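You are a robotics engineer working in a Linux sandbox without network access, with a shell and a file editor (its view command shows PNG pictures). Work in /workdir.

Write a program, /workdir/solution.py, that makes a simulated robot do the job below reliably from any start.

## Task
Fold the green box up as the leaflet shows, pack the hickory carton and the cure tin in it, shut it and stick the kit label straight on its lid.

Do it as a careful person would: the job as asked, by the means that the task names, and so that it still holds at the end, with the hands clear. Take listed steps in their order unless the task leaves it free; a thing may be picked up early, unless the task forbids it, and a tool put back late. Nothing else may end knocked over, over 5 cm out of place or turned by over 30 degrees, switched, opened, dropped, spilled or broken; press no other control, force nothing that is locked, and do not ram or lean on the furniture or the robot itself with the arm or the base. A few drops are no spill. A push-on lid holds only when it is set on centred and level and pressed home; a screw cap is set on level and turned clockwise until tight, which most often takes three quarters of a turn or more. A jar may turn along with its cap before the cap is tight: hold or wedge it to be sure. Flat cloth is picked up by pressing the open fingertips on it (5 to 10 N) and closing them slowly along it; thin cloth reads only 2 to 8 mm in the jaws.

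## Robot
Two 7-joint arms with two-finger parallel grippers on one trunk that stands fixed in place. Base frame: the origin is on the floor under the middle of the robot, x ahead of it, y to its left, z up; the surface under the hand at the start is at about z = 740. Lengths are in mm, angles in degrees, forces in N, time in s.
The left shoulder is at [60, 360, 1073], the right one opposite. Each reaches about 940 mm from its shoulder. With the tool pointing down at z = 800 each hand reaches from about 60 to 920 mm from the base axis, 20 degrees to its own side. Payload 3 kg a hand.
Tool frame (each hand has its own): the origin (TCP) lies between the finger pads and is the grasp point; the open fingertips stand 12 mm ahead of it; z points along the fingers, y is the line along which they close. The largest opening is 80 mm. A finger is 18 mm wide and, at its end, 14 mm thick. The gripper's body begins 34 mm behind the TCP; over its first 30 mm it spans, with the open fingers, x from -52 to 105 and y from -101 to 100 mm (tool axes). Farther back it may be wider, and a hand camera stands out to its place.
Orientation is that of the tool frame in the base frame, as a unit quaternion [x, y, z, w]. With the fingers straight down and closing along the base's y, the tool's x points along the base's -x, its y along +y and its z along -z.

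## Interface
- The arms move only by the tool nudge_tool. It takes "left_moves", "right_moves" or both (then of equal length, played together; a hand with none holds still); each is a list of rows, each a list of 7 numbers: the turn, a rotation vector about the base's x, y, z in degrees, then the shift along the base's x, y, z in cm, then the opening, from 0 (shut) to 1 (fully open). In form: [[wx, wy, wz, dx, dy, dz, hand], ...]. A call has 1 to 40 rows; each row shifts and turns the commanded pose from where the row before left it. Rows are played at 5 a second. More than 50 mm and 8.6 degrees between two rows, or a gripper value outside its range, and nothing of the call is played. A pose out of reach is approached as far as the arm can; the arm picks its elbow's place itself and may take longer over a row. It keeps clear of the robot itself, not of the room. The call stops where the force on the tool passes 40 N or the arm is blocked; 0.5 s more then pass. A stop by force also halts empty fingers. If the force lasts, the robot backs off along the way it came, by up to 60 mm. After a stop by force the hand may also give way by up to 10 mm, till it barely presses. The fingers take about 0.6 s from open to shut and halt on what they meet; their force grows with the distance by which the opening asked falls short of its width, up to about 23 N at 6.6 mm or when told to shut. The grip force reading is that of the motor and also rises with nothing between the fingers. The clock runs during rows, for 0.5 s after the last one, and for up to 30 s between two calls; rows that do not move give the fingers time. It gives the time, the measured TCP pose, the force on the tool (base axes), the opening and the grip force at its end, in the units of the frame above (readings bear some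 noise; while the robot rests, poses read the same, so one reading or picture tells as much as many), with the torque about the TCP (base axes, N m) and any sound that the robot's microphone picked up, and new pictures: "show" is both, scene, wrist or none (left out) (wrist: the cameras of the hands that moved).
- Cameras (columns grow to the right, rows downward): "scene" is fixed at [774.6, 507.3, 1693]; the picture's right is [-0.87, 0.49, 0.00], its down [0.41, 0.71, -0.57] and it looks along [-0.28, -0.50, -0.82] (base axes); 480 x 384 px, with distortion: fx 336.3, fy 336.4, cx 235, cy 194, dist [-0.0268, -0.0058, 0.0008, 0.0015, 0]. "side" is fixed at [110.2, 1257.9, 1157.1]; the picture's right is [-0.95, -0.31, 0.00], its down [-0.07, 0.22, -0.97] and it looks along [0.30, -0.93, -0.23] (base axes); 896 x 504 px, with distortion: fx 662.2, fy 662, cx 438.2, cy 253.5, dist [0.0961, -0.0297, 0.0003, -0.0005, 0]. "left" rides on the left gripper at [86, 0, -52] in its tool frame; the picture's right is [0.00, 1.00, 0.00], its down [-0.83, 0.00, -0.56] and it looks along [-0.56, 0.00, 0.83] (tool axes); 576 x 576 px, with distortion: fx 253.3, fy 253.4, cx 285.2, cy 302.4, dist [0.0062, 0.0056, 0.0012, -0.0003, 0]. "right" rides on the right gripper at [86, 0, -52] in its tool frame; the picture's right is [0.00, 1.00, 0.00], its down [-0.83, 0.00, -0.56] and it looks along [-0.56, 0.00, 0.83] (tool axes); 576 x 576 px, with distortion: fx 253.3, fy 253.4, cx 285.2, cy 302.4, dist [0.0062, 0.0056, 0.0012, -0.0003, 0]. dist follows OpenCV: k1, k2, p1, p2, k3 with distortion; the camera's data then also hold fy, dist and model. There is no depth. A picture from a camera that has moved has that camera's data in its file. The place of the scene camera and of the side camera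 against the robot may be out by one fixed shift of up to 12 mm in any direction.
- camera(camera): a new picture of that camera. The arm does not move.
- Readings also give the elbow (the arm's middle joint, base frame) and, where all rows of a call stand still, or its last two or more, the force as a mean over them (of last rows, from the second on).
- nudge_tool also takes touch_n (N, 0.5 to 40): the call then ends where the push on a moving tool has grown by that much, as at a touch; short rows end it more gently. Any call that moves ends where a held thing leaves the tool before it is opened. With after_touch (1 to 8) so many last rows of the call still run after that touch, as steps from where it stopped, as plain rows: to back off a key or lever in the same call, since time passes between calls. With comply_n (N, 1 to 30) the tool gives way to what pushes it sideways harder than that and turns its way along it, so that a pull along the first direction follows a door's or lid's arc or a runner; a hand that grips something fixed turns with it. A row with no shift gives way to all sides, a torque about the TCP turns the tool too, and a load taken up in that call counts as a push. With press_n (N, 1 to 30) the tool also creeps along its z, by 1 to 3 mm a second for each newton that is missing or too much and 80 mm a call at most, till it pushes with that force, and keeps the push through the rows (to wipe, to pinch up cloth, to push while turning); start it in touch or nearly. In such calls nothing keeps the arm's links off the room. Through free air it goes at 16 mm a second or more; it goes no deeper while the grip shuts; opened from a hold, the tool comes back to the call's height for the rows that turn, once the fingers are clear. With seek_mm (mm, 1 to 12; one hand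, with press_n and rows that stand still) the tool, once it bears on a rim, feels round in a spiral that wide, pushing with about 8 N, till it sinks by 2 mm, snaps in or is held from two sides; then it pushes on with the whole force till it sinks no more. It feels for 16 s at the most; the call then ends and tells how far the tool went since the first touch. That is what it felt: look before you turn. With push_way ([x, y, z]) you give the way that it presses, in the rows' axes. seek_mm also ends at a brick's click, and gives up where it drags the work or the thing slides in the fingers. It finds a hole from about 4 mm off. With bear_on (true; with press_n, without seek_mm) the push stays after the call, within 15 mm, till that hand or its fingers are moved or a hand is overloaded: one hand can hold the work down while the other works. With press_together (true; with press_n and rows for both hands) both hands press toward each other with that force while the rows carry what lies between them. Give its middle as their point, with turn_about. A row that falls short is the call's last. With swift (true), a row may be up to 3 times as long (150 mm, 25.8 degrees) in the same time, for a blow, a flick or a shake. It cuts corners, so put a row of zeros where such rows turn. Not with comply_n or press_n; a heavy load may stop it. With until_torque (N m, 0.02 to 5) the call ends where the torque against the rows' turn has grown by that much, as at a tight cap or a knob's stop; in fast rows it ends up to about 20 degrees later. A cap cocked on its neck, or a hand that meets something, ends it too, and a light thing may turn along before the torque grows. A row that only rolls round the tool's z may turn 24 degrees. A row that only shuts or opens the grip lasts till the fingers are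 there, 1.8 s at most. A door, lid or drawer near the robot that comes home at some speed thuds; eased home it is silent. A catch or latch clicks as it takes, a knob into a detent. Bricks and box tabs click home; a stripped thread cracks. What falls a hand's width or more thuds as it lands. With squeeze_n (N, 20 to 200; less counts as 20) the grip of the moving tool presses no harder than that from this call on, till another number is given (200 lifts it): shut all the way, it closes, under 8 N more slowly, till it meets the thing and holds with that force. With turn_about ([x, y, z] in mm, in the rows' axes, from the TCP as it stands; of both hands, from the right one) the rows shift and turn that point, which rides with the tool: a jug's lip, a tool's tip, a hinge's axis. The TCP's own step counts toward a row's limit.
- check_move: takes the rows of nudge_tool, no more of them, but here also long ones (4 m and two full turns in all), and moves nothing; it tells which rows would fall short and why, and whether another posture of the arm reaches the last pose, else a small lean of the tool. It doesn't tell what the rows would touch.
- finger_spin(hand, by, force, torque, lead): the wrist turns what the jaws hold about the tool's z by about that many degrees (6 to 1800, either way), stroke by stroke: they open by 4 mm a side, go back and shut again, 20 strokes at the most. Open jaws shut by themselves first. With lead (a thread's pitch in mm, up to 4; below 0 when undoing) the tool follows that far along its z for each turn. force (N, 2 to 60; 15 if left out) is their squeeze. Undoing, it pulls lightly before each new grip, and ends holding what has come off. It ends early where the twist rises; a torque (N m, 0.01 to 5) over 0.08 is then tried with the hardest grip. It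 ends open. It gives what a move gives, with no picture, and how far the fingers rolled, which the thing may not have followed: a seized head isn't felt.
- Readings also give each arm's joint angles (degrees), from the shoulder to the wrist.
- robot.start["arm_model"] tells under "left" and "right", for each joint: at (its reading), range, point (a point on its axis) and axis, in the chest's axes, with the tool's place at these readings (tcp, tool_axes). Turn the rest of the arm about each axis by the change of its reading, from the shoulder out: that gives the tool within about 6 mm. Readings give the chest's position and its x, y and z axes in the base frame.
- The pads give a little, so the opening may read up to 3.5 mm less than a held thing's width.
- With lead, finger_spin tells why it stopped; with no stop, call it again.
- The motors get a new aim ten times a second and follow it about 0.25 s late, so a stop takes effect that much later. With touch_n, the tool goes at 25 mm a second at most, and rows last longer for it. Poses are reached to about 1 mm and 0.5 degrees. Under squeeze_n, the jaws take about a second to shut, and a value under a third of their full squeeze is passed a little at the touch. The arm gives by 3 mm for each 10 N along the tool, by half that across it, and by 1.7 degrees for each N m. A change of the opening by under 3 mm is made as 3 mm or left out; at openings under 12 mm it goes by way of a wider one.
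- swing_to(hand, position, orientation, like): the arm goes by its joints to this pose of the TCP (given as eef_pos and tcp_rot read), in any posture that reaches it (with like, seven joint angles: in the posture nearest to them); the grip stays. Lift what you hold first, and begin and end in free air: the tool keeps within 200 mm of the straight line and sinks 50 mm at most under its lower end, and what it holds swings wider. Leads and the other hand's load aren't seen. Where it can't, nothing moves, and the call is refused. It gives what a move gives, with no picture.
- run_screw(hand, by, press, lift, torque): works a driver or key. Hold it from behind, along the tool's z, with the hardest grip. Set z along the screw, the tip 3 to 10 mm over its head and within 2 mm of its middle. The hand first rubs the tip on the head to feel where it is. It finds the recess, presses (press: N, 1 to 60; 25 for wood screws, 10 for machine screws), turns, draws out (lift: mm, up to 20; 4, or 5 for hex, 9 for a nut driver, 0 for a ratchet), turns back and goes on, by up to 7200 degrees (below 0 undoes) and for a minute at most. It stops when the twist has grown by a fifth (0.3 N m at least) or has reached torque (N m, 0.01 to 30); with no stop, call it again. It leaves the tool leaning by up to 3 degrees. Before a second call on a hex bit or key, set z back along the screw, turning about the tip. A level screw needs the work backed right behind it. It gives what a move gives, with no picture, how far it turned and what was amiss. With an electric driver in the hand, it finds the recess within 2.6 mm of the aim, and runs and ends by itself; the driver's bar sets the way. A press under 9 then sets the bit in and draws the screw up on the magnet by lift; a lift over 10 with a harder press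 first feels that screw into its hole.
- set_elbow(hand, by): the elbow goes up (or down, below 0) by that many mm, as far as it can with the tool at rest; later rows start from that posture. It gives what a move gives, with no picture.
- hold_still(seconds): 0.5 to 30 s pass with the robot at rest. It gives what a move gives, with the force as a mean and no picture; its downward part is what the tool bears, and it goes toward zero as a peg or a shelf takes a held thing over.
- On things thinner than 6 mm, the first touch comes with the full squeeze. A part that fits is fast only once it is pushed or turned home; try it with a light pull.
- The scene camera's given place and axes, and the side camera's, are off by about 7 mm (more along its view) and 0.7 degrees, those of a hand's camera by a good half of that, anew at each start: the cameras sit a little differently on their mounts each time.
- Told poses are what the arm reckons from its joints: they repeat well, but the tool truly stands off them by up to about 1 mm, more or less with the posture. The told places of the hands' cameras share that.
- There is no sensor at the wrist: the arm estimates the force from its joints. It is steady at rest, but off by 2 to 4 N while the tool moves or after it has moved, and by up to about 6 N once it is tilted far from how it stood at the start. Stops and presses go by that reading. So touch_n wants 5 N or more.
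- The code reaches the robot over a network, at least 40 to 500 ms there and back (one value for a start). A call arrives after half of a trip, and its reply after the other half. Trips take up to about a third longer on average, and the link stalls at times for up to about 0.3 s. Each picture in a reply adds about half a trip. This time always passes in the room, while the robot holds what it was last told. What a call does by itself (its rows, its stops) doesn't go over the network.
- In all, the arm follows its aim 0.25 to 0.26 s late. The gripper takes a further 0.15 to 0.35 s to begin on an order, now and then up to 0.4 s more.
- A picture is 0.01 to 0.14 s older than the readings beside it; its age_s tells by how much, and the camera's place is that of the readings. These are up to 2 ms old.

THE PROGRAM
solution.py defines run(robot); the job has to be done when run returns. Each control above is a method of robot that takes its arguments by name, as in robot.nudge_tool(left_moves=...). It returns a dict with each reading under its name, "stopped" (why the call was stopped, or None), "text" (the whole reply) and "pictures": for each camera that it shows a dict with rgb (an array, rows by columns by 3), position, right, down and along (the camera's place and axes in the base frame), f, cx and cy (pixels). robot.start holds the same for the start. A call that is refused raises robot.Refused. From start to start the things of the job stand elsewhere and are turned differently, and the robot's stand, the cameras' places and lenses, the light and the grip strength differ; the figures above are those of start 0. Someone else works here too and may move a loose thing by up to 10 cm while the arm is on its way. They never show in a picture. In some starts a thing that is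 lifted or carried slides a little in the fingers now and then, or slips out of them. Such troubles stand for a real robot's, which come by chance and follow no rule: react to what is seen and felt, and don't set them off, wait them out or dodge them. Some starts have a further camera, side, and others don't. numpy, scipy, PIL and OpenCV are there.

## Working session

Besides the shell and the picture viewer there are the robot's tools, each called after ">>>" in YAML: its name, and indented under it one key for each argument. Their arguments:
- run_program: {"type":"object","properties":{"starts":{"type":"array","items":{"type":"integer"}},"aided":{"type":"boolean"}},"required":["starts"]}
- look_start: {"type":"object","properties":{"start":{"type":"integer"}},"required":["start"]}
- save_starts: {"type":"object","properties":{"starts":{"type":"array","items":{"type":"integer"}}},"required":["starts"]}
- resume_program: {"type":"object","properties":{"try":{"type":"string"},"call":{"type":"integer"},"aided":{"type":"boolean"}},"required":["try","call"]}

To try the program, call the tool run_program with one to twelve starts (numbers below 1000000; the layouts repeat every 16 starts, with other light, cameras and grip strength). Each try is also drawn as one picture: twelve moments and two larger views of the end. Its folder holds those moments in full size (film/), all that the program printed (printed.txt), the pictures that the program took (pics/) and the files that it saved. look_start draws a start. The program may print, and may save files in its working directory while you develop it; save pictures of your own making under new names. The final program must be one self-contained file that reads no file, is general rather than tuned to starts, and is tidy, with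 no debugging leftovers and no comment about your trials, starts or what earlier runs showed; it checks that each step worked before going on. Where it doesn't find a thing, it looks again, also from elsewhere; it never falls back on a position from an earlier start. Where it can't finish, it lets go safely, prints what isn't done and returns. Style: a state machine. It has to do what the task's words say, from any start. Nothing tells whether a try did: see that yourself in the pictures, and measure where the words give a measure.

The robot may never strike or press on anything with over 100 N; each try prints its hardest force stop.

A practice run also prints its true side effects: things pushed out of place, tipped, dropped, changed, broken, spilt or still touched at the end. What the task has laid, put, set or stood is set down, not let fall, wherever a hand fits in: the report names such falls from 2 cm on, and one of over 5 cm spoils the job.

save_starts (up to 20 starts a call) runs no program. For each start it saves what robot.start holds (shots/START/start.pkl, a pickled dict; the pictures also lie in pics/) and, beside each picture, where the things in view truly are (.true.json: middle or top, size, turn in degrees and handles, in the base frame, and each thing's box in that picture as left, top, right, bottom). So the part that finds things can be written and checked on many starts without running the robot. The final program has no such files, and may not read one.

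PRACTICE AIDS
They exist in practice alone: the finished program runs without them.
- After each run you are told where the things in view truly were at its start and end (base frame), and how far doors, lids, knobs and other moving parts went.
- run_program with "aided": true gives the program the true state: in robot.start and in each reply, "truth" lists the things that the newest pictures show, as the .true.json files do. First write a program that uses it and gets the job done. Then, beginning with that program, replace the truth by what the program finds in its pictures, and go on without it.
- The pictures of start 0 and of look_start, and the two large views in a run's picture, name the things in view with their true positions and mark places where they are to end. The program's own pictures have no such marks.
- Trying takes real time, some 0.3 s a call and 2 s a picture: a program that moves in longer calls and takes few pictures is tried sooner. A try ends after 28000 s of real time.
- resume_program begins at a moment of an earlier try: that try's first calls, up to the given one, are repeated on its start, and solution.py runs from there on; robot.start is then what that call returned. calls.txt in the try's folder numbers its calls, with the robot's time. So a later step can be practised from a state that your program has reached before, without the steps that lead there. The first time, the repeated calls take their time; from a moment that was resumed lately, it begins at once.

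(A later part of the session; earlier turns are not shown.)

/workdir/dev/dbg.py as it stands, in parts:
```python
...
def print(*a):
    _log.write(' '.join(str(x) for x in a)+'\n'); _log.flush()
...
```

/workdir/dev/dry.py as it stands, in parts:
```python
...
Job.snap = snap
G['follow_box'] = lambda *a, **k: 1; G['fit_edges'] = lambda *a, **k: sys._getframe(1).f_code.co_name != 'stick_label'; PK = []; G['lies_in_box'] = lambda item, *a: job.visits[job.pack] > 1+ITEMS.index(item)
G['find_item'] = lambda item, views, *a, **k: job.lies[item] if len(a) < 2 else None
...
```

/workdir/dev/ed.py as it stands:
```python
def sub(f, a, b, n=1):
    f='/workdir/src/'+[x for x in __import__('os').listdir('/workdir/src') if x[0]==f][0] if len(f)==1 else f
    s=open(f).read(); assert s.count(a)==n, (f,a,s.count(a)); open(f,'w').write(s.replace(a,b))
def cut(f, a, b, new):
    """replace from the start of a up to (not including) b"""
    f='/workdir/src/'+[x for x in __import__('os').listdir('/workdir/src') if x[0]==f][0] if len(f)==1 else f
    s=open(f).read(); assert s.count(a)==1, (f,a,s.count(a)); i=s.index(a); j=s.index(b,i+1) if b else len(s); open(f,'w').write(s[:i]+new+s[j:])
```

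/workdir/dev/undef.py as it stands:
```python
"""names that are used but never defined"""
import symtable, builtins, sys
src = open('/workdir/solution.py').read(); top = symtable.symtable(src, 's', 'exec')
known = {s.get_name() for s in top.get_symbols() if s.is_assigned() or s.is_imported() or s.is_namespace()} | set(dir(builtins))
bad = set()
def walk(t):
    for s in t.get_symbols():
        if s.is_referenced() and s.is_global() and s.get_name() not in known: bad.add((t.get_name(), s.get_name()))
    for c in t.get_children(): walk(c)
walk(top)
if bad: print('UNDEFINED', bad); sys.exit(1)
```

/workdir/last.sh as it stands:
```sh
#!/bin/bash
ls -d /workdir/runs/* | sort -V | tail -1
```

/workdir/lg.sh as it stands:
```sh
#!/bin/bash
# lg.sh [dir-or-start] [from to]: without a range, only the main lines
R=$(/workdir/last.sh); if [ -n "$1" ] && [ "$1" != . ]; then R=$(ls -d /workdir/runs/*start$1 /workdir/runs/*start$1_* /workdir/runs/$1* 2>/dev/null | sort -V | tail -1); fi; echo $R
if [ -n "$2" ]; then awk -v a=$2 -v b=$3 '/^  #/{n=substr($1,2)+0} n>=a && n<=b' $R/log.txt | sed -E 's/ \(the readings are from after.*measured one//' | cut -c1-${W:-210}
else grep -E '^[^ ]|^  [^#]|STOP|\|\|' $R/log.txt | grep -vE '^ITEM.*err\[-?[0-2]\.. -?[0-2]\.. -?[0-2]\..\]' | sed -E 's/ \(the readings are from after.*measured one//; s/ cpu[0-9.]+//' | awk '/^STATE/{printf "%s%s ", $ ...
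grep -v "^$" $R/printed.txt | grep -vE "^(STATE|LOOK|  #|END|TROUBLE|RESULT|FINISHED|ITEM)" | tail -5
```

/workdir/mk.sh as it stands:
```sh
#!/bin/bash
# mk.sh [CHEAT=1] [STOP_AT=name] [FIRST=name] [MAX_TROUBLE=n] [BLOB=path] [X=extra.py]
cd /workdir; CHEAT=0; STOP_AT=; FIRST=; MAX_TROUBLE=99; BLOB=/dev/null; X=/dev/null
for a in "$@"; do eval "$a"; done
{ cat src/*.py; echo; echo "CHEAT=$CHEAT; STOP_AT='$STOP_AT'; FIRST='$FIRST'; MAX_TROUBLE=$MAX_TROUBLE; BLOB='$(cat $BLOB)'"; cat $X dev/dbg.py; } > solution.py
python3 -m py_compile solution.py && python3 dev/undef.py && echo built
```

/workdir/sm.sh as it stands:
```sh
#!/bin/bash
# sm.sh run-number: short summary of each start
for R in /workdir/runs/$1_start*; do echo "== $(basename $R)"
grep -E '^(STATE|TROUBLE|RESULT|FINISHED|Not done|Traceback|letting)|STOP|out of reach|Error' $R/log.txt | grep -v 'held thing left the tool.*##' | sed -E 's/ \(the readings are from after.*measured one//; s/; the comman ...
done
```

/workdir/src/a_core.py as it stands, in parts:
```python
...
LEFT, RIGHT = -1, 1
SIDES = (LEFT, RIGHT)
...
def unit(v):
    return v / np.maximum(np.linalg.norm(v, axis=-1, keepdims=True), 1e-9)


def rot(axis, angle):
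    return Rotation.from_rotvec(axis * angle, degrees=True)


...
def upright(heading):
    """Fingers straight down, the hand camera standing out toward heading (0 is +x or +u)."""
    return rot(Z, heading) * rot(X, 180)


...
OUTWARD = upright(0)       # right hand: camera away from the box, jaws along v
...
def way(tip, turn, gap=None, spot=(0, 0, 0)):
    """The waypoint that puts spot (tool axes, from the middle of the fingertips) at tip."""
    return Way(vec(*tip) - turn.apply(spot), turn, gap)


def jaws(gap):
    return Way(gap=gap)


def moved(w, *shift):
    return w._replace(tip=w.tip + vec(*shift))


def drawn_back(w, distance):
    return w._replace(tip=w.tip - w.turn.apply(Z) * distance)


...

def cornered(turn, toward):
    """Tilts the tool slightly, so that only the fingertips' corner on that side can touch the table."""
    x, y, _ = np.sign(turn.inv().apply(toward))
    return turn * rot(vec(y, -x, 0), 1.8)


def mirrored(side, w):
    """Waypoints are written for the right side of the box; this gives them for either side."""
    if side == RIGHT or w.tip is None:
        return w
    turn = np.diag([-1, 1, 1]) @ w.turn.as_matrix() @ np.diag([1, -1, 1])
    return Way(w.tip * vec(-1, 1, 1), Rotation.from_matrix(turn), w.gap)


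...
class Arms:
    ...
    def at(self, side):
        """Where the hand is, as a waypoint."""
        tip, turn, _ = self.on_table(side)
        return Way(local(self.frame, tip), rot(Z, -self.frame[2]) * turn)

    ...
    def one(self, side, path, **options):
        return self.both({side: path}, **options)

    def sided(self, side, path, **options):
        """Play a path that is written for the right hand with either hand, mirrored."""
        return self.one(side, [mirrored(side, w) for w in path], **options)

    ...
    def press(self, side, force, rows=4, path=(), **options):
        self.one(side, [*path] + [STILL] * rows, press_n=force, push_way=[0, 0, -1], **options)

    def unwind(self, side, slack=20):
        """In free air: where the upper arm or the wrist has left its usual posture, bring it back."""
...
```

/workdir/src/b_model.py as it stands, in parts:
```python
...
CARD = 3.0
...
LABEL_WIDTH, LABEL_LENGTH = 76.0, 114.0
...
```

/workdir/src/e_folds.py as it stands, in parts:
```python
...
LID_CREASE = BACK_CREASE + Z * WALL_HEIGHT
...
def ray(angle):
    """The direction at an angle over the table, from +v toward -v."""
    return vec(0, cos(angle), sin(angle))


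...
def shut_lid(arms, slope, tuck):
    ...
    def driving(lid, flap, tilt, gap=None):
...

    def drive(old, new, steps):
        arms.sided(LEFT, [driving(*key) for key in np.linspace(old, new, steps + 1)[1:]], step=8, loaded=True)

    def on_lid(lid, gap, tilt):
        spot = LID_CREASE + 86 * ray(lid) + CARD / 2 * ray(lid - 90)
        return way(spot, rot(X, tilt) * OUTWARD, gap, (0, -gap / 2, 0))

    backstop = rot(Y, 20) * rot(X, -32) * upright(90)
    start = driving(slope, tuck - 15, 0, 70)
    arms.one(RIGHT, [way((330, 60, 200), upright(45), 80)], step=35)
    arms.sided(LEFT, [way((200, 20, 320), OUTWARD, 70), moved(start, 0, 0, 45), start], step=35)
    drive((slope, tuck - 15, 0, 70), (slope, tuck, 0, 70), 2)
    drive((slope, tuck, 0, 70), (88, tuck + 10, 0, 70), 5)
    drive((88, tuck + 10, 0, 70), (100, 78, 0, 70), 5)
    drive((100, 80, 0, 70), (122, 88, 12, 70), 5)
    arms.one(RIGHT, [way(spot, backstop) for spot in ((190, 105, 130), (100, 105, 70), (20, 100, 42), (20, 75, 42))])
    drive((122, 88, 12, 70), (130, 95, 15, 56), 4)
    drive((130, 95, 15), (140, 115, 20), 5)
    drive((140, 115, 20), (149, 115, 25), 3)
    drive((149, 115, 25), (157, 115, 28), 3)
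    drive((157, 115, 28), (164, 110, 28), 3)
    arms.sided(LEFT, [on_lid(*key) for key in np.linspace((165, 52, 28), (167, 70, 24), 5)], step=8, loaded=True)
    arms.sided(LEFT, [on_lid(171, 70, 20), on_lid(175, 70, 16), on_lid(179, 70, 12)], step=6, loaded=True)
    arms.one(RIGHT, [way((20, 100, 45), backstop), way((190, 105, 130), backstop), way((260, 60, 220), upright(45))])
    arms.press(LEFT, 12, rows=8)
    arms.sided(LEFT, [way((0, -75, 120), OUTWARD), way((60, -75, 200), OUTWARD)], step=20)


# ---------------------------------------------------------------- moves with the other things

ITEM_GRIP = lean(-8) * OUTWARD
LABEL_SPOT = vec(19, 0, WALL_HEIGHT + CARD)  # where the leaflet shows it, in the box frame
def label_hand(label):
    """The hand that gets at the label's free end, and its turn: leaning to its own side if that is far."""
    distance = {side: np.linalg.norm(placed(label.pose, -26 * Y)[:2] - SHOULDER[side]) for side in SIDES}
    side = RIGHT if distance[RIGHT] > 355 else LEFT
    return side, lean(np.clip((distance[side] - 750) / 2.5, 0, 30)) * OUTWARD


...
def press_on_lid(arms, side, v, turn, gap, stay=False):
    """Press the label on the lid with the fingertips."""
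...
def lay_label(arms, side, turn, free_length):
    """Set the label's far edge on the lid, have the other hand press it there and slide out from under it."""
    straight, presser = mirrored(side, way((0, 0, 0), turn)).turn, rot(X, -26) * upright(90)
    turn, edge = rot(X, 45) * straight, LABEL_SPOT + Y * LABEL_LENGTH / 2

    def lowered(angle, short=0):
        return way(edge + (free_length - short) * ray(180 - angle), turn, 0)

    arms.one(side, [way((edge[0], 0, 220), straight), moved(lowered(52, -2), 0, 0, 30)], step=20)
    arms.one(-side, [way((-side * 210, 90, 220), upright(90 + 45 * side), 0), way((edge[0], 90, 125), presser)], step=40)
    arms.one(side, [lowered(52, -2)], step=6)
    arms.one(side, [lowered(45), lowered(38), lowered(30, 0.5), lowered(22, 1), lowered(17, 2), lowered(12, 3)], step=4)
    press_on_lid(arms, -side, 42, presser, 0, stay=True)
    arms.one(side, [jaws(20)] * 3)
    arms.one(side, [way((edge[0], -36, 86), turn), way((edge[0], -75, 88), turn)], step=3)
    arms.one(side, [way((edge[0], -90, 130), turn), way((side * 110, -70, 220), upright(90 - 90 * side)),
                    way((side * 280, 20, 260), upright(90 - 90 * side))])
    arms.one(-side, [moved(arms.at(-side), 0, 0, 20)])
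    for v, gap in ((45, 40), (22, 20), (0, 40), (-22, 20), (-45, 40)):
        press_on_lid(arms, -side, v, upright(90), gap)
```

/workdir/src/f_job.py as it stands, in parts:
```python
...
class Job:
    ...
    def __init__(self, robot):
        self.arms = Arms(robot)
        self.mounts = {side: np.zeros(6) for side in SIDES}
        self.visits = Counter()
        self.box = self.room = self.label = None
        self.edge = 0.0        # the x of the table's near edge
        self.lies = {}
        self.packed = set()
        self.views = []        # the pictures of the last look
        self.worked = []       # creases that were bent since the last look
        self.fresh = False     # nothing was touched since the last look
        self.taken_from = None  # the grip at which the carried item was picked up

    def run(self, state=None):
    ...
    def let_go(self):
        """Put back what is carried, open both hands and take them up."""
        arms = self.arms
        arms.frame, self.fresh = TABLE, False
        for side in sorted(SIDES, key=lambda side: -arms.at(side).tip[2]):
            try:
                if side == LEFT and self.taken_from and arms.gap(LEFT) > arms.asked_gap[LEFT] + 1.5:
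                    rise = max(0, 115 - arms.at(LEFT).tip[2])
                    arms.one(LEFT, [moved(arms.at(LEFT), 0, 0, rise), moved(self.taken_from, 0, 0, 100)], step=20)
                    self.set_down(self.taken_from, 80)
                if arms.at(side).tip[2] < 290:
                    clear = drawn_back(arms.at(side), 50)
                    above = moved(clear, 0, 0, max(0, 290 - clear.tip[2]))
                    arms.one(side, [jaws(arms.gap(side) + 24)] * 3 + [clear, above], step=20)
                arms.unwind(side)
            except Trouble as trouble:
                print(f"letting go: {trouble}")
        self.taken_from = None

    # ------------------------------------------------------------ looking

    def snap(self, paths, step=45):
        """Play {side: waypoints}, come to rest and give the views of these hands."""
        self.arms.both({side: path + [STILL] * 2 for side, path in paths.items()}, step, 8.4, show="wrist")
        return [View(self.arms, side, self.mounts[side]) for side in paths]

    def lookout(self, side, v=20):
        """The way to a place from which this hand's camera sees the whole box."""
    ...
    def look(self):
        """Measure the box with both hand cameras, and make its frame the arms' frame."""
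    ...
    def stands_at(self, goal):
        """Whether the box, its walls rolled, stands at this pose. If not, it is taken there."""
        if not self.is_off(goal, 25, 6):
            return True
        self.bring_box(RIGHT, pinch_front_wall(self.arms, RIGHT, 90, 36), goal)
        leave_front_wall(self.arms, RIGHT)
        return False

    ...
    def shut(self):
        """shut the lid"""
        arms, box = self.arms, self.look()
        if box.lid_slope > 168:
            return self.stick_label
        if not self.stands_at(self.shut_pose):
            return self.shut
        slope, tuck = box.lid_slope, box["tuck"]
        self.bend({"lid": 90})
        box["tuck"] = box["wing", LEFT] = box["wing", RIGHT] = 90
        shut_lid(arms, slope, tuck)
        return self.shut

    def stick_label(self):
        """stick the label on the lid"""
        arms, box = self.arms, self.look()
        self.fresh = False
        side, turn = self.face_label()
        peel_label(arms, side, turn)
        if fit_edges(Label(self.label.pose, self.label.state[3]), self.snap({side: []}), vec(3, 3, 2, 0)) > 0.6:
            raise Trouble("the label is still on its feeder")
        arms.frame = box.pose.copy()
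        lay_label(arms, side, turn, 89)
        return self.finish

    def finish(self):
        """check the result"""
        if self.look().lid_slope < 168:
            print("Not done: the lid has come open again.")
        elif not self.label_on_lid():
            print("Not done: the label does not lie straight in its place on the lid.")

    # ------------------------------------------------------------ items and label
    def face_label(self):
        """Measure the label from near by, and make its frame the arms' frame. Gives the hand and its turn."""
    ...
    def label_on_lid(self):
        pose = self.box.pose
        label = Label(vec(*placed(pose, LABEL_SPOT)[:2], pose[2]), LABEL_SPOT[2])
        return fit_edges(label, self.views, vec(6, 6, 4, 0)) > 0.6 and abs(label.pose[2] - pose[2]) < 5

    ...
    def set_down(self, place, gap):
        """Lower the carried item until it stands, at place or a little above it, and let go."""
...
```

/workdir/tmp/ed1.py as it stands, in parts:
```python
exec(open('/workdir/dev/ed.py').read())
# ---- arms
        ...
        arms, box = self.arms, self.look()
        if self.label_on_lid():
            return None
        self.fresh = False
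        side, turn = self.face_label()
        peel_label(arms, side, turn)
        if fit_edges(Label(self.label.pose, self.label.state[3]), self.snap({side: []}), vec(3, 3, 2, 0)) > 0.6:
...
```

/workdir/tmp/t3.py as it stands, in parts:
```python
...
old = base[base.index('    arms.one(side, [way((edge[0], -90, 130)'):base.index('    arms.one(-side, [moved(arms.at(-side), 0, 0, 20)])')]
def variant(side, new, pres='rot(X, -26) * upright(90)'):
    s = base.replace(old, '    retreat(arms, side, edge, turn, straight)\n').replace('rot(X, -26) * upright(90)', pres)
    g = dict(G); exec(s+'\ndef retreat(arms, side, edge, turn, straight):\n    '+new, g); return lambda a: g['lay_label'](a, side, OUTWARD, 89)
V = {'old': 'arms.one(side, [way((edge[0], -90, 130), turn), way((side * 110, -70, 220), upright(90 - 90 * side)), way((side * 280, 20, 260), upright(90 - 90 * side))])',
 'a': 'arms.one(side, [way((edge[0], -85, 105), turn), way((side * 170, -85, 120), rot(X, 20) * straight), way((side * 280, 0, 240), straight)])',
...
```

```bash
cd /workdir; python3 -c "import scipy; print(scipy.__version__)"; cat > tmp/p.py <<'EOF'
exec(open('/workdir/dev/ed.py').read())
sub('a', '''def cornered(''', '''def straightened(turn):
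    """The nearest turn with the fingers straight down."""
    axis = turn.apply(Z)
    return rot(unit(np.cross(axis, -Z)), np.degrees(np.arccos(np.clip(-axis[2], -1, 1)))) * turn


def cornered(''')
cut('e', '    def drive(old, new, steps):', '# ---------------------------------------------------------------- moves with', '''    def drive(old, new, steps):
        keys = np.linspace(old, new, steps + 1)[1:]
        keys[:, 0] = np.maximum(keys[:, 0], slope)
        arms.sided(LEFT, [driving(*key) for key in keys], step=8, loaded=True, giving=True)

    def on_lid(lid, gap, tilt):
        spot = LID_CREASE + 86 * ray(lid) + CARD / 2 * ray(lid - 90)
        return way(spot, rot(X, tilt) * OUTWARD, gap, (0, -gap / 2, 0))

    backstop = rot(Y, 22) * rot(X, -32) * upright(90)
    start = driving(slope, tuck - 15, 0, 70)
    arms.one(RIGHT, [way((330, 60, 200), upright(45), 80)], step=35)
    arms.sided(LEFT, [way((200, 20, 320), OUTWARD, 70), moved(start, 0, 0, 45), start], step=35)
    drive((slope, tuck - 15, 0, 70), (slope, tuck, 0, 70), 2)
    drive((slope, tuck, 0, 70), (88, tuck + 10, 0, 70), 5)
    drive((88, tuck + 10, 0, 70), (100, 78, 0, 70), 5)
    drive((100, 80, 0, 70), (122, 88, 12, 70), 5)
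    arms.one(RIGHT, [way(spot, backstop) for spot in ((190, 105, 130), (100, 105, 70), (40, 100, 41), (40, 75, 41))])
    drive((122, 88, 12, 70), (130, 95, 15, 56), 4)
    drive((130, 95, 15), (140, 115, 20), 5)
    drive((140, 115, 20), (149, 115, 25), 3)
    drive((149, 115, 25), (157, 115, 28), 3)
    drive((157, 115, 28), (164, 110, 28), 3)
    arms.sided(LEFT, [on_lid(*key) for key in np.linspace((165, 52, 28), (167, 70, 24), 5)], step=8, loaded=True)
    arms.sided(LEFT, [on_lid(171, 70, 20), on_lid(175, 70, 16), on_lid(179, 70, 12)], step=6, loaded=True)
    arms.one(RIGHT, [way((40, 100, 45), backstop), way((190, 105, 130), backstop), way((260, 60, 220), upright(45))])
    arms.press(LEFT, 12, rows=8)
    arms.sided(LEFT, [way((0, -75, 120), OUTWARD), way((60, -75, 200), OUTWARD)], step=20)


''')
cut('e', '    arms.one(side, [way((edge[0], -90, 130), turn)', None, '''    arms.one(side, [way((edge[0], -80, 100), turn), way((side * 160, -62, 115), rot(X, 10) * straight),
                    way((side * 280, 0, 240), straight)])
    arms.one(-side, [moved(arms.at(-side), 0, 0, 20)])


def smooth_label(arms, side):
    arms.one(side, [way((LABEL_SPOT[0], 45, 130), upright(90))])
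    for v, gap in ((45, 40), (22, 20), (0, 40), (-22, 20), (-45, 40)):
        press_on_lid(arms, side, v, upright(90), gap)
''')
sub('e', 'rot(X, -26) * upright(90)', 'rot(X, -29) * upright(90)')
cut('f', '        for side in sorted(SIDES, key=lambda side: -arms.at(side).tip[2]):', '    # ------------------------------------------------------------ looking', '''        higher, lower = sorted(SIDES, key=lambda side: -arms.at(side).tip[2])
        for side in (higher, lower, higher):
            try:
                if side == LEFT and self.taken_from and arms.gap(LEFT) > arms.asked_gap[LEFT] + 1.5:
                    rise = max(0, 115 - arms.at(LEFT).tip[2])
                    arms.one(LEFT, [moved(arms.at(LEFT), 0, 0, rise), moved(self.taken_from, 0, 0, 100)], step=20)
                    self.set_down(self.taken_from, 80)
                if arms.at(side).tip[2] < 270:
                    clear = drawn_back(arms.at(side), 50)
                    above = moved(clear, 0, 0, max(0, 210 - clear.tip[2]))
                    path = [clear, above, way((*clear.tip[:2], 300), straightened(clear.turn))]
                    arms.one(side, [jaws(arms.gap(side) + 24)] * 3 + path, step=20, giving=True)
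                    arms.unwind(side)
            except Trouble as trouble:
                print(f"letting go: {trouble}")
        self.taken_from = None

''')
sub('f', '''        if not self.stands_at(self.shut_pose):
            return self.shut
        slope, tuck = box.lid_slope, box["tuck"]
''', '''        if box.lid_slope < 100 and not self.stands_at(self.shut_pose):
            return self.shut
        slope, tuck = box.lid_slope, min(box["tuck"], 56)  # seen edge on, it may read as folded flat
''')
sub('f', '''        self.fresh = False
        side, turn = self.face_label()
''', '''        if self.label_on_lid():
            return self.press_label
        self.fresh = False
        side, turn = self.face_label()
''')
sub('f', '''        lay_label(arms, side, turn, 89)
        return self.finish
''', '''        lay_label(arms, side, turn, 89)
        return self.press_label

    def press_label(self):
        """press the label down"""
        self.look()
        self.fresh = False
        smooth_label(self.arms, -label_hand(self.label)[0])
        return self.finish
''')
EOF
python3 tmp/p.py; cat dev/ed.py; sed -i "s/G\['fit_edges'\] = lambda \*a, \*\*k: sys._getframe(1).f_code.co_name != 'stick_label'/G['fit_edges'] = lambda *a, **k: sys._getframe(1).f_code.co_name != 'stick_label' and sys._getframe(2).f_code.co_name != 'stick_label' or sys._getframe(1).f_code.co_name == 'face_label'/" dev/dry.py; for k in 0 1 2; do python3 dev/dry.py $k hands | grep -E "layout|shut|label|let_go|Not|lid"; done
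```

```text
1.16.1
def sub(f, a, b, n=1):
    f='/workdir/src/'+[x for x in __import__('os').listdir('/workdir/src') if x[0]==f][0] if len(f)==1 else f
    s=open(f).read(); assert s.count(a)==n, (f,a,s.count(a)); open(f,'w').write(s.replace(a,b))
def cut(f, a, b, new):
    """replace from the start of a up to (not including) b"""
    f='/workdir/src/'+[x for x in __import__('os').listdir('/workdir/src') if x[0]==f][0] if len(f)==1 else f
    s=open(f).read(); assert s.count(a)==1, (f,a,s.count(a)); i=s.index(a); j=s.index(b,i+1) if b else len(s); open(f,'w').write(s[:i]+new+s[j:])
layout 0 calls 325 rows 2558 swings 14 time 674
  shut_lid                       hands  35 arm  89 margin 23 r j7 err 1 j6 28l fast 12 
  lay_label                      hands  33 arm  85 margin 0 l j7 err 40 j6 -33l fast 42 l[-104 15 103 137 -164 -33 97]
  press_on_lid<lay_label         hands  20 arm  85 margin 43 r j4 err 1 j6 78r fast 8 
  look<press_label               hands 999 arm 297 margin 0 l j5 err 310 j6 -33l fast 7 l[-101 15 100 135 -164 -33 97]
layout 1 calls 317 rows 2534 swings 10 time 665
  shut_lid                       hands  35 arm  96 margin 27 l j4 err 1 j6 12l fast 12 
  lay_label                      hands  39 arm  82 margin 22 r j4 err 1 j6 14r fast 21 
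  press_on_lid<lay_label         hands  25 arm  82 margin 55 l j2 err 1 j6 68l fast 5 
layout 2 calls 325 rows 2575 swings 14 time 677
  shut_lid                       hands  35 arm  89 margin 22 r j7 err 1 j6 29l fast 12 l[-19 -8 65 145 12 39 -34]
  lay_label                      hands  40 arm  82 margin 5 l j4 err 1 j6 16l fast 23 
  press_on_lid<lay_label         hands  26 arm  82 margin 51 r j7 err 1 j6 73r fast 6 
```

```bash
cd /workdir; TRACE=lay_label python3 dev/dry.py 0 | grep -E "^lay_label" | grep " l " | head -40; grep -h "lay_label" runs/113_start144/log.txt runs/113_start146/log.txt | grep -o "#[0-9]* \|J\[[^]]*\]\[[^]]*\]" | tr '\n' ' '
```

```text
lay_label 292 l [410 -384 956] [43 50 30 75 -36 37 22] 0
lay_label 292 l [424 -328 959] [35 42 32 89 -36 31 20] 1
lay_label 292 l [437 -272 961] [27 36 35 101 -34 26 16] 1
lay_label 292 l [451 -216 963] [18 30 39 111 -31 22 10] 1
lay_label 292 l [464 -160 965] [7 26 45 119 -27 19 2] 1
lay_label 292 l [478 -105 967] [-7 22 53 127 -22 17 -8] 1
lay_label 292 l [491 -49 969] [-23 20 64 133 -16 16 -18] 1
lay_label 292 l [505 7 971] [-40 21 75 137 -13 17 -28] 1
lay_label 292 l [502 6 948] [11 9 20 139 -50 1 6] 0
lay_label 292 l [499 5 925] [38 11 -2 131 -117 14 70] 0
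lay_label 294 l [498 5 911] [39 12 -0 133 -124 22 75] 0
lay_label 294 l [498 5 893] [39 15 0 132 -126 24 79] 0
lay_label 295 l [496 4 884] [39 16 0 132 -127 25 80] 0
lay_label 295 l [490 2 876] [40 17 1 132 -128 26 82] 0
lay_label 295 l [484 -1 868] [40 17 1 133 -128 27 83] 0
lay_label 295 l [479 -2 860] [40 18 2 133 -129 28 84] 0
lay_label 295 l [476 -4 851] [41 19 2 133 -129 29 85] 0
lay_label 295 l [473 -5 841] [41 21 2 133 -130 30 86] 0
lay_label 300 l [469 -6 834] [41 22 3 133 -131 31 87] 0
lay_label 300 l [461 -9 834] [42 21 3 133 -130 31 87] 0
lay_label 300 l [453 -12 834] [42 21 4 134 -129 32 87] 0
lay_label 300 l [445 -15 835] [43 20 4 135 -128 33 87] 0
lay_label 300 l [438 -17 835] [44 20 4 136 -127 33 87] 0
lay_label 300 l [430 -20 835] [44 20 5 136 -126 34 86] 0
lay_label 301 l [422 -23 848] [45 17 5 137 -123 33 85] 0
lay_label 301 l [406 53 855] [36 10 3 143 -139 14 98] 0
lay_label 301 l [389 128 863] [-22 10 50 145 -164 -0 118] 9
lay_label 301 l [389 192 901] [-68 15 83 145 -164 -14 105] 1
lay_label 301 l [397 250 955] [-94 15 98 142 -164 -29 99] 1
#352  #  #353  #  #354  #  #355  #  #359  #  #360  #  #361  J[40 -6 -0 154 -38 16 0][41 46 -6 85 12 75 -170] #  #334  #  #335  #  #336  #  #337  #  #341  #  #342  #  #343  J[14 -7 36 150 -30 31 3][23 42 17 95 -3 69 -160] #  
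```

```bash
cd /workdir; cat > tmp/p.py <<'EOF'
exec(open('/workdir/dev/ed.py').read())
sub('e', '''    arms.one(side, [way((edge[0], 0, 220), straight), moved(lowered(52, -2), 0, 0, 30)], step=20)
''', '''    arms.one(side, [way((edge[0], 0, 260), straight)], step=20)
    arms.unwind(side)
    arms.one(side, [way((edge[0], 0, 220), straight), moved(lowered(52, -2), 0, 0, 30)], step=20)
''')
EOF
python3 tmp/p.py; for k in 0 1 2 5; do python3 dev/dry.py $k | grep -E "layout|shut|label|let_go|Not|lid"; done; ./mk.sh BLOB=runs/113_start144/state288.bin MAX_TROUBLE=2
```

```text
layout 0 calls 326 rows 2561 swings 15 time 675
  shut_lid                       hands 999 arm  89 margin 23 r j7 err 1 j6 28l fast 12 
  lay_label                      hands 999 arm  85 margin 0 l j6 err 68 j6 -33l fast 30 l[-52 15 89 136 -1 22 -35]
  press_on_lid<lay_label         hands 999 arm  85 margin 43 r j4 err 1 j6 78r fast 8 
  look<press_label               hands 999 arm 299 margin 0 l j6 err 558 j6 -33l fast 107 l[150 -14 -146 90 -164 -33 93]
layout 1 calls 318 rows 2537 swings 10 time 666
  shut_lid                       hands 999 arm  96 margin 27 l j4 err 1 j6 12l fast 12 
  lay_label                      hands 999 arm  82 margin 22 r j4 err 1 j6 14r fast 21 
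  press_on_lid<lay_label         hands 999 arm  82 margin 55 l j2 err 1 j6 68l fast 5 
layout 2 calls 326 rows 2577 swings 16 time 678
  shut_lid                       hands 999 arm  89 margin 22 r j7 err 1 j6 29l fast 12 l[-19 -8 65 145 12 39 -34]
  lay_label                      hands 999 arm  82 margin 5 l j4 err 1 j6 17l fast 16 
  press_on_lid<lay_label         hands 999 arm  82 margin 51 r j7 err 1 j6 73r fast 6 
layout 5 calls 326 rows 2625 swings 16 time 688
  shut_lid                       hands 999 arm  89 margin 23 r j7 err 1 j6 28l fast 12 
  lay_label                      hands 999 arm  76 margin 10 l j4 err 1 j6 17l fast 16 
  press_on_lid<lay_label         hands 999 arm  82 margin 43 r j4 err 1 j6 78r fast 8 
built
```

```bash
cd /workdir; TRACE=lay_label python3 dev/dry.py 0 | grep -E "^lay_label" | grep " l " | head -20; grep -n "swing_to" runs/113_start144/log.txt | tail -22 | cut -c1-140
```

```text
lay_label 292 l [410 -384 958] [43 50 30 75 -36 38 22] 0
lay_label 292 l [424 -328 966] [35 41 33 89 -35 32 20] 1
lay_label 292 l [437 -272 973] [26 34 36 101 -33 27 15] 1
lay_label 292 l [451 -216 981] [16 28 41 111 -29 24 9] 1
lay_label 292 l [464 -160 988] [4 23 48 119 -23 21 -1] 0
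lay_label 292 l [478 -105 996] [-11 19 58 126 -15 20 -12] 0
lay_label 292 l [491 -49 1003] [-30 16 72 132 -6 21 -25] 0
lay_label 292 l [505 7 1011] [-52 15 89 136 -1 22 -35] 1
lay_label 293 l [505 7 997] [30 2 8 135 33 25 -60] 0
lay_label 293 l [504 7 963] [32 6 9 138 31 13 -60] 0
lay_label 293 l [501 6 940] [83 14 -45 145 -9 -9 -25] 0
lay_label 293 l [498 5 917] [108 39 -63 147 4 -25 -22] 0
lay_label 295 l [498 5 911] [107 40 -62 146 4 -26 -21] 0
lay_label 295 l [498 5 893] [104 42 -59 146 4 -28 -20] 0
lay_label 296 l [496 4 884] [103 44 -57 145 4 -28 -19] 0
lay_label 296 l [490 2 876] [104 45 -57 145 6 -29 -18] 0
lay_label 296 l [484 -1 868] [104 46 -56 145 7 -29 -17] 0
lay_label 296 l [479 -2 860] [105 47 -55 145 7 -30 -16] 0
lay_label 296 l [476 -4 851] [104 49 -54 145 8 -31 -16] 0
lay_label 296 l [473 -5 841] [104 50 -52 145 9 -31 -15] 0
303:  #247 swing_to (array([18, 10, 8, 128, 0, 50, -78]), array([30, -11, -9, 128, 20, 57, -79]))
330:  #270 swing_to (array([-20, 10, 8, 125, 0, 50, -114]), array([-5, -12, -14, 125, 17, 73, -114]))
351:  #288 swing_to (array([3, 10, 8, 132, 0, 50, -87]), array([6, -16, -2, 132, 21, 65, -95]))
368:  #299 swing_to (array([7, 10, 8, 129, 0, 50, -108]), array([13, -15, -4, 131, 21, 62, -90]))
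385:  #310 swing_to (array([2, 10, 8, 132, 0, 50, -92]), array([5, -16, -2, 131, 21, 65, -96]))
386:  #311 swing_to (array([8, 10, 8, 132, 0, 50, -61]), array([29, -16, -19, 132, 17, 61, -87]))
398:  #321 swing_to (array([7, 10, 8, 132, 0, 50, -88]), array([14, -16, -4, 132, 21, 62, -90]))
419:  #340 swing_to (array([8, 10, 8, 132, 0, 50, -54]), array([34, -18, -23, 132, 15, 60, -85]))
450:  #365 swing_to (array([2, 10, 8, 133, 0, 50, -78]), array([6, -17, -3, 133, 21, 64, -96]))
451:  #366 swing_to (array([8, 10, 8, 132, 0, 50, -86]), array([16, -16, -6, 132, 20, 62, -89]))
459:  #372 swing_to (array([-54, 10, 8, 116, 0, 50, -136]), array([-11, -0, -35, 116, -0, 65, -136]))
470:  #379 swing_to (array([-54, 10, 8, 116, 0, 50, -136]), array([-11, -0, -35, 116, -0, 65, -136]))
471:  #380 swing_to (array([40, 10, 8, 110, 0, 50, -38]), array([44, 9, 4, 110, -1, 61, -42]))
475:  #382 swing_to (array([2, 10, 8, 133, 0, 50, -91]), array([7, -17, -4, 132, 21, 65, -96]))
483:  #388 swing_to (array([-54, 10, 8, 115, 0, 50, -136]), array([-11, -0, -35, 115, -0, 65, -136]))
494:  #395 swing_to (array([-54, 10, 8, 116, 0, 50, -136]), array([-11, -0, -36, 116, -0, 65, -136]))
495:  #396 swing_to (array([40, 10, 8, 110, 0, 50, -38]), array([44, 9, 4, 110, -1, 62, -42]))
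499:  #398 swing_to (array([2, 10, 8, 133, 0, 50, -91]), array([7, -17, -4, 132, 21, 65, -96]))
507:  #404 swing_to (array([-54, 10, 8, 115, 0, 50, -136]), array([-11, 0, -36, 115, 0, 65, -136]))
518:  #411 swing_to (array([-55, 10, 8, 116, 0, 50, -136]), array([-11, -0, -36, 116, -0, 65, -136]))
519:  #412 swing_to (array([40, 10, 8, 110, 0, 50, -38]), array([44, 9, 4, 110, -0, 61, -42]))
521:  #413 swing_to (array([-55, 10, 8, 116, 0, 50, -136]), array([-11, -0, -36, 116, -0, 65, -136]))
```

```bash
cd /workdir; cat > tmp/p.py <<'EOF'
exec(open('/workdir/dev/ed.py').read())
cut('e', '    straight, presser = mirrored(', '    def lowered(', '''    level, presser = upright(90 - 90 * side), rot(X, -29) * upright(90)
    turn, edge = rot(X, 45) * mirrored(side, way((0, 0, 0), turn)).turn, LABEL_SPOT + Y * LABEL_LENGTH / 2

''')
sub('e', '''    arms.one(side, [way((edge[0], 0, 260), straight)], step=20)
    arms.unwind(side)
    arms.one(side, [way((edge[0], 0, 220), straight), moved(lowered(52, -2), 0, 0, 30)], step=20)
''', '''    arms.one(side, [way((edge[0], 0, 260), level)], step=20)
    arms.unwind(side)
    arms.one(side, [way((edge[0], 0, 200), rot(X, 45) * level), moved(lowered(52, -2), 0, 0, 30)], step=20)
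''')
sub('e', '''    arms.one(side, [way((edge[0], -80, 100), turn), way((side * 160, -62, 115), rot(X, 10) * straight),
                    way((side * 280, 0, 240), straight)])
''', '''    arms.one(side, [way((edge[0], -82, 105), rot(X, 35) * level), way((side * 160, -62, 115), level),
                    way((side * 280, 0, 240), level)])
''')
EOF
python3 tmp/p.py; for k in 0 1 2 5 11 12 13; do python3 dev/dry.py $k | grep -E "layout|label|let_go|Not"; done; ./mk.sh BLOB=runs/113_start144/state288.bin MAX_TROUBLE=2
```

```text
layout 0 calls 326 rows 2565 swings 15 time 676
  lay_label                      hands 999 arm  85 margin 13 l j4 err 1 j6 20l fast 17 
  press_on_lid<lay_label         hands 999 arm  85 margin 43 r j4 err 1 j6 78r fast 8 
layout 1 calls 318 rows 2537 swings 10 time 666
  lay_label                      hands 999 arm  82 margin 27 r j4 err 1 j6 18r fast 18 
  press_on_lid<lay_label         hands 999 arm  82 margin 55 l j2 err 1 j6 68l fast 5 
layout 2 calls 326 rows 2577 swings 16 time 678
  lay_label                      hands 999 arm  82 margin 7 l j4 err 1 j6 19l fast 17 
  press_on_lid<lay_label         hands 999 arm  82 margin 51 r j7 err 1 j6 73r fast 6 
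layout 5 calls 326 rows 2627 swings 16 time 688
  lay_label                      hands 999 arm  76 margin 13 l j4 err 1 j6 20l fast 16 
  press_on_lid<lay_label         hands 999 arm  82 margin 43 r j4 err 1 j6 78r fast 8 
layout 11 calls 318 rows 2581 swings 12 time 675
  peel_label                     hands 999 arm 669 margin 6 r j4 err 1 j6 4r fast 23 
  lay_label                      hands 999 arm  82 margin 19 r j4 err 1 j6 17r fast 19 
  press_on_lid<lay_label         hands 999 arm  82 margin 55 l j2 err 1 j6 68l fast 5 
layout 12 calls 327 rows 2633 swings 14 time 690
  lay_label                      hands 999 arm  82 margin 30 r j4 err 1 j6 16r fast 18 
  press_on_lid<lay_label         hands 999 arm  82 margin 52 l j2 err 1 j6 71l fast 6 
layout 13 calls 321 rows 2488 swings 11 time 658
  lay_label                      hands 999 arm  82 margin 27 r j4 err 1 j6 16r fast 19 
  press_on_lid<lay_label         hands 999 arm  82 margin 55 l j2 err 1 j6 68l fast 5 
built
```

>>> resume_program:
  try: "113_start144"
  call: 288
  aided: true

```text
start 144: the program ran to its end; ended at 886 s after 68 calls; force stops 1, the hardest at 40 N; side effects: none; picture: runs/114_start144/film.png
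truly, at the start (base frame, mm): green box middle [406.0, 74.0, 741.0], turned -97.0 degrees; hickory carton middle [616.0, 306.0, 750.0], turned -112.0 degrees; green box inside top [410.0, 73.0, 743.0], turned -97.0 degrees; cure tin middle [514.0, 433.0, 750.0], turned -70.0 degrees; kit label middle [393.0, -382.0, 815.0], turned -61.0 degrees; green box left inner wall middle [434.0, 284.0, 741.0], turned to 0.0 degrees (shut 90.0, open 0.0); green box left wall top middle [429.0, 249.0, 741.0], turned to 0.0 degrees (shut 90.0, open 0.0); green box left outer wall middle [424.0, 214.0, 741.0], turned to 0.0 degrees (shut 90.0, open 0.0); green box left back ear middle [521.0, 195.0, 741.0], turned to 0.0 degrees (shut 90.0, open 0.0); green box left front ear middle [327.0, 220.0, 741.0], turned to -0.0 degrees (shut 90.0, open 0.0); green box left lid wing middle [618.0, 169.0, 741.0], turned to 0.0 degrees (shut 90.0, open 0.0); green box right lid wing middle [587.0, -72.0, 741.0], turned to 0.0 degrees (shut 90.0, open 0.0); green box right back ear middle [486.0, -72.0, 741.0], turned to 0.0 degrees (shut 90.0, open 0.0); green box back wall middle [505.0, 61.0, 741.0], turned to -0.0 degrees (shut 90.0, open 0.0); green box front wall middle [308.0, 87.0, 741.0], turned to 0.0 degrees (shut 90.0, open 0.0); green box right inner wall middle [379.0, -136.0, 741.0], turned to 0.0 degrees (shut 90.0, open 0.0)
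truly, at the end (base frame, mm): green box middle [499.0, 19.0, 741.0], turned -71.0 degrees; hickory carton middle [516.0, -18.0, 753.0], turned -161.0 degrees; green box inside top [503.0, 21.0, 743.0], turned -71.0 degrees; cure tin middle [491.0, 60.0, 753.0], turned 20.0 degrees; kit label middle [499.0, 1.0, 806.0], turned -72.0 degrees; green box right wall top middle [533.0, -80.0, 807.0], turned to 88.5 degrees (shut 90.0, open 0.0); green box left wall top middle [465.0, 119.0, 807.0], turned to 90.3 degrees (shut 90.0, open 0.0); green box right front ear middle [499.0, -92.0, 773.0], turned to 89.6 degrees (shut 90.0, open 0.0); green box right lid wing middle [531.0, -72.0, 780.0], turned to 90.6 degrees (shut 90.0, open 0.0); green box right outer wall middle [535.0, -83.0, 774.0], turned to 89.6 degrees (shut 90.0, open 0.0); green box left back ear middle [499.0, 131.0, 772.0], turned to 89.6 degrees (shut 90.0, open 0.0); green box right inner wall middle [532.0, -76.0, 775.0], turned to 90.9 degrees (shut 90.0, open 0.0); label feeder middle [416.0, -370.0, 777.0], turned -61.0 degrees; green box left lid wing middle [468.0, 110.0, 780.0], turned to 92.4 degrees (shut 90.0, open 0.0); green box left outer wall middle [464.0, 122.0, 774.0], turned to 89.6 degrees (shut 90.0, open 0.0); green box left inner wall middle [466.0, 115.0, 774.0], turned to 89.1 degrees (shut 90.0, open 0.0)
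truly, parts that move: green box left inner wall turns from 90 (shut) to 0 (open) degrees: 0 at the start, 0 to 107.6 on the way, 89.1 at the end; green box left wall top turns from 90 (shut) to 0 (open) degrees: 0 at the start, 0 to 99.4 on the way, 90.3 at the end; green box left outer wall turns from 90 (shut) to 0 (open) degrees: 0 at the start, 0 to 90.4 on the way, 89.6 at the end; green box left back ear turns from 90 (shut) to 0 (open) degrees: 0 at the start, -1.2 to 159.6 on the way, 89.6 at the end; green box left front ear turns from 90 (shut) to 0 (open) degrees: -0 at the start, -55.9 to 160.6 on the way, 89.6 at the end; green box left lid wing turns from 90 (shut) to 0 (open) degrees: 0 at the start, 0 to 169.8 on the way, 92.4 at the end; green box right lid wing turns from 90 (shut) to 0 (open) degrees: 0 at the start, 0 to 166.4 on the way, 90.6 at the end; green box right back ear turns from 90 (shut) to 0 (open) degrees: 0 at the start, -2.2 to 163.9 on the way, 89.6 at the end
```

```bash
cd /workdir; ./sm.sh 114; W=200 ./lg.sh . 294 360 | sed -E 's/Lw=[0-9]+ //; s/RT=[0-9]+ //; s/Rw=[0-9]+ //; s/F=90 B=91 //' | grep -vE "peel_label|face_label|swing"
```

```text
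== 114_start144
shut#288x2 stick_label#307 press_label#331 finish#355
RESULT kit label[17 -6 66] y-1 t2; cure tin[-41 6 13] y-89 t0; hickory carton[41 4 13] y-90 t0; 
FINISHED #356 t=886 
/workdir/runs/114_start144
  #294 drive:1342 t=736 | l[-0.1 43.5 198.0] F[1 -1 3] g69.7 ## B=91 lid=8 tk=79 box[1 -0] y0
  #295 drive:1342 t=738 | l[0.3 0.1 168.2] F[-1 -1 2] g69.7 ## F=89 B=91 lid=30 tk=88 box[1 -0] y0
  #296 shut_lid:1356 t=744 | r[39.0 74.6 40.9] F[0 2 -0] g79.5 ## B=91 lid=30 tk=88 box[1 -0] y0
  #297 drive:1342 t=745 | l[0.2 -15.6 150.3] F[-1 -2 3] g56.1 ## F=89 B=91 lid=38 tk=96 box[1 -0] y0
  #298 drive:1342 t=748 | l[0.6 -27.0 124.5] F[-0 -5 5] g38.9 ## F=89 B=91 lid=49 tk=112 box[1 -0] y-1
  #299 drive:1342 t=749 | l[0.5 -33.4 108.8] F[-1 -4 5] g39.3 ## lid=58 tk=113 box[1 -0] y-1
  #300 drive:1342 t=752 | l[0.5 -35.7 93.1] F[1 -4 3] g43.4 ## lid=66 tk=114 box[1 1] y-1
  #301 drive:1342 t=753 | l[0.2 -36.4 79.6] F[-1 -4 4] g49.6 ## lid=72 tk=110 box[1 1] y-1
  #302 shut_lid:1362 t=755 | l[0.2 -49.2 73.6] F[-0 0 2] g70.3 ## F=89 B=91 lid=74 tk=101 box[1 -3] y-1
  #303 shut_lid:1363 t=756 | l[0.2 -54.3 63.3] F[-1 -2 3] g70.1 ## F=89 B=91 lid=87 tk=93 box[1 -3] y-1
  #304 shut_lid:1364 t=760 | r[259.8 59.5 219.9] F[-2 1 -1] g79.5 ## F=89 lid=87 tk=92 box[1 -3] y-1
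  #305 shut_lid:1365 t=763 | l[0.7 -54.1 56.7] F[-4 -3 12] g70.3 ## F=89 lid=91 tk=89 box[1 -3] y-1
  #306 shut_lid:1366 t=765 | l[-60.8 -75.3 195.4] F[-0 -2 0] g70.1 ## F=89 B=91 lid=91 tk=89 box[1 -3] y-1
STATE shut #306 t=765
  #307 snap:1494 t=770 | l[-250.1 20.1 360.7] F[-2 -1 0] g79.9 | r[250.0 19.5 360.8] F[-0 -1 0] g79.5 ## box[2 -3] y19
LOOK #307 q=0.94 [498 20 -71] cpu0.8 err[-0.2 0.9 -0.2] F=90 B=90 lid=90 tk=90
STATE stick_label #307 t=770
  #310 snap:1494 t=781 | l[30.9 -1.1 205.8] F[-2 0 -0] g79.9 ## box[-300 283] y-10
  #318 snap:1494 t=800 | l[29.8 -0.1 205.2] F[-1 -1 -0] g0.4 ## box[-301 284] y-10
  #319 lay_label:1415 t=805 | l[18.6 0.2 259.6] F[1 -2 -1] g0.4 ## F=89 B=91 lid=91 tk=89 box[1 -0] y0 label[8.5 0.5 238.0] y0.2 t89
  #321 lay_label:1417 t=810 | l[19.5 0.9 170.6] F[0 -0 1] g0.4 ## F=89 B=91 lid=91 tk=89 box[1 -0] y0 label[19.7 11.5 149.0] y-0.8 t55
  #322 lay_label:1418 t=816 | r[20.0 89.2 124.8] F[-2 -2 0] g0.0 ## F=89 B=91 lid=91 tk=89 box[1 -0] y0 label[19.0 12.8 148.0] y-0.8 t55
  #323 lay_label:1419 t=818 | l[19.3 0.9 139.5] F[-2 -0 1] g0.4 ## F=89 B=91 lid=91 tk=89 box[1 -0] y0 label[19.7 11.5 118.0] y-0.8 t56
  #324 lay_label:1420 t=823 | l[18.3 -27.0 86.6] F[-1 -0 2] g0.4 ## F=89 B=91 lid=91 tk=89 box[1 -0] y0 label[19.0 0.1 89.0] y-0.8 t20
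  #325 press_on_lid:1399 t=824 | r[18.2 41.8 73.2] F[0 -0 -0] g0.0 ## F=89 B=91 lid=91 tk=89 box[1 -0] y0 label[18.0 0.5 89.0] y-0.8 t20
  #326 press_on_lid:1400 t=826 | r[18.1 41.8 73.1] F[-0 -1 -1] g0.0 TOUCH ## F=89 B=91 lid=91 tk=88 box[1 -0] y0 label[18.0 0.5 89.0] y-0.8 t20
  #327 press_on_lid:1402 t=827 | r[18.1 42.0 72.9] F[2 -6 11] g0.0 ## F=89 B=90 lid=92 tk=88 box[1 -0] y0 label[18.0 0.5 89.0] y-0.8 t20
  #328 lay_label:1422 t=829 | l[18.1 -26.9 86.5] F[-1 -0 1] g20.4 ## F=89 B=90 lid=92 tk=88 box[1 -0] y0 label[18.0 -2.7 82.0] y-0.8 t18
  #329 lay_label:1423 t=833 | l[19.0 -74.5 87.4] F[-1 1 -0] g20.4 ## F=89 B=90 lid=92 tk=88 box[1 -0] y0 label[18.0 -5.9 66.0] y-0.8 t2
  #330 lay_label:1424 t=838 | l[-279.7 0.1 240.2] F[-0 -2 -0] g20.4 ## F=89 B=90 lid=92 tk=88 box[1 -0] y0 label[18.0 -5.9 66.0] y-0.8 t2
  #331 lay_label:1426 t=839 | r[18.8 41.6 87.6] F[-1 -2 1] g0.0 ## F=89 B=90 lid=92 tk=88 box[1 -0] y0 label[18.0 -5.9 66.0] y-0.8 t2
STATE press_label #331 t=839
  #332 snap:1494 t=844 | l[-249.9 19.4 359.4] F[0 -2 0] g79.5 | r[248.5 19.1 359.8] F[-1 -0 0] g79.9 ## box[1 0] y19
LOOK #332 q=0.88 [498 20 -71] cpu0.2 err[0.3 1.4 -0.4] F=90 B=90 lid=90 tk=90
  #335 smooth_label:1430 t=852 | r[18.0 45.2 130.1] F[-1 -1 2] g79.9 ## F=89 B=90 lid=92 tk=88 box[1 -1] y0
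  #336 press_on_lid:1399 t=854 | r[19.6 44.8 73.4] F[-3 -1 -2] g40.0 ## F=89 B=90 lid=92 tk=88 box[1 -1] y0 label[18.3 -6.5 66.0] y-0.6 t2
  #337 press_on_lid:1400 t=855 | r[19.7 45.0 68.6] F[-2 -0 1] g40.0 TOUCH ## F=89 B=90 lid=92 tk=88 box[1 -1] y0 label[18.3 -6.5 66.0] y-0.6 t2
  #338 press_on_lid:1402 t=857 | r[19.7 45.2 68.3] F[1 -4 9] g40.0 ## F=89 B=90 lid=92 tk=88 box[1 -1] y0 label[18.3 -6.5 66.0] y-0.6 t2
  #339 press_on_lid:1404 t=858 | r[19.1 44.9 81.4] F[-1 -0 -1] g40.0 ## F=89 B=90 lid=92 tk=88 box[1 -1] y0 label[18.3 -6.5 66.0] y-0.6 t2
  #340 press_on_lid:1399 t=859 | r[19.1 21.6 72.7] F[-1 1 0] g20.0 ## F=89 B=90 lid=92 tk=88 box[1 -1] y0 label[18.3 -6.5 66.0] y-0.6 t2
  #341 press_on_lid:1400 t=861 | r[18.3 22.4 67.7] F[-3 0 2] g20.0 TOUCH ## F=89 B=90 lid=92 tk=88 box[1 -1] y0 label[18.3 -6.5 66.0] y-0.6 t2
  #342 press_on_lid:1402 t=862 | r[18.2 22.4 67.6] F[-1 -4 10] g20.0 ## F=89 B=90 lid=92 tk=88 box[1 -1] y0 label[18.3 -6.5 66.0] y-0.6 t2
  #343 press_on_lid:1404 t=864 | r[19.9 21.5 81.0] F[-0 -0 -1] g20.0 ## F=89 B=90 lid=92 tk=88 box[1 -1] y0 label[18.3 -6.5 66.0] y-0.6 t2
  #344 press_on_lid:1399 t=865 | r[18.6 0.1 73.4] F[-0 -1 1] g40.0 ## F=89 B=90 lid=92 tk=88 box[1 -1] y0 label[18.3 -6.5 66.0] y-0.6 t2
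  #345 press_on_lid:1400 t=867 | r[18.7 0.2 66.9] F[-3 -1 -1] g40.0 TOUCH ## F=89 B=90 lid=92 tk=88 box[1 -1] y0 label[18.6 -5.5 66.0] y-0.6 t2
  #346 press_on_lid:1402 t=868 | r[18.6 0.6 66.8] F[-1 -5 9] g40.0 ## F=89 B=90 lid=92 tk=88 box[2 0] y0 label[18.6 -5.5 66.0] y-0.6 t2
  #347 press_on_lid:1404 t=869 | r[19.4 -0.0 81.0] F[-0 -1 0] g40.0 ## F=89 B=91 lid=92 tk=88 box[2 0] y0 label[18.6 -5.5 66.0] y-0.6 t2
  #348 press_on_lid:1399 t=870 | r[19.2 -22.0 73.5] F[-2 0 0] g20.0 ## F=89 B=91 lid=92 tk=88 box[2 0] y0 label[18.6 -5.5 66.0] y-0.6 t2
  #349 press_on_lid:1400 t=872 | r[18.8 -22.8 66.3] F[-1 -2 -2] g20.0 TOUCH ## F=89 B=90 lid=92 tk=88 box[2 0] y0 label[18.6 -5.5 66.0] y-0.6 t2
  #350 press_on_lid:1402 t=874 | r[18.3 -22.5 66.2] F[2 -6 10] g20.3 ## F=89 B=91 lid=92 tk=88 box[2 0] y0 label[18.6 -5.5 66.0] y-0.6 t2
  #351 press_on_lid:1404 t=875 | r[18.8 -21.7 80.0] F[-0 -0 -0] g20.0 ## F=89 B=91 lid=92 tk=88 box[2 0] y0 label[18.6 -5.5 66.0] y-0.6 t2
  #352 press_on_lid:1399 t=876 | r[19.3 -45.2 73.4] F[-1 -1 0] g40.0 ## F=89 B=91 lid=92 tk=88 box[2 0] y0 label[18.6 -5.5 66.0] y-0.6 t2
  #353 press_on_lid:1400 t=878 | r[19.1 -45.3 65.4] F[-3 -0 2] g40.0 TOUCH ## F=89 B=91 lid=92 tk=88 box[2 0] y0 label[18.6 -5.5 66.0] y-0.6 t2
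  #354 press_on_lid:1402 t=880 | r[19.1 -45.2 65.3] F[-1 -3 9] g40.0 ## F=89 B=91 lid=92 tk=88 box[2 0] y0 label[18.6 -5.5 66.0] y-0.6 t2
  #355 press_on_lid:1404 t=881 | r[19.7 -44.9 80.8] F[-2 -1 0] g40.0 ## F=89 B=91 lid=92 tk=88 box[2 0] y0 label[18.6 -5.5 66.0] y-0.6 t2
STATE finish #355 t=881
  #356 snap:1494 t=886 | l[-249.8 19.5 359.7] F[-1 -3 1] g79.5 | r[248.7 20.8 359.8] F[-0 -2 2] g79.9 ## box[1 1] y19
LOOK #356 q=0.90 [499 21 -71] cpu0.2 err[0.3 2.1 -0.3] F=90 B=90 lid=90 tk=90
RESULT kit label[17 -6 66] y-1 t2; cure tin[-41 6 13] y-89 t0; hickory carton[41 4 13] y-90 t0;
FINISHED #356 t=886
```

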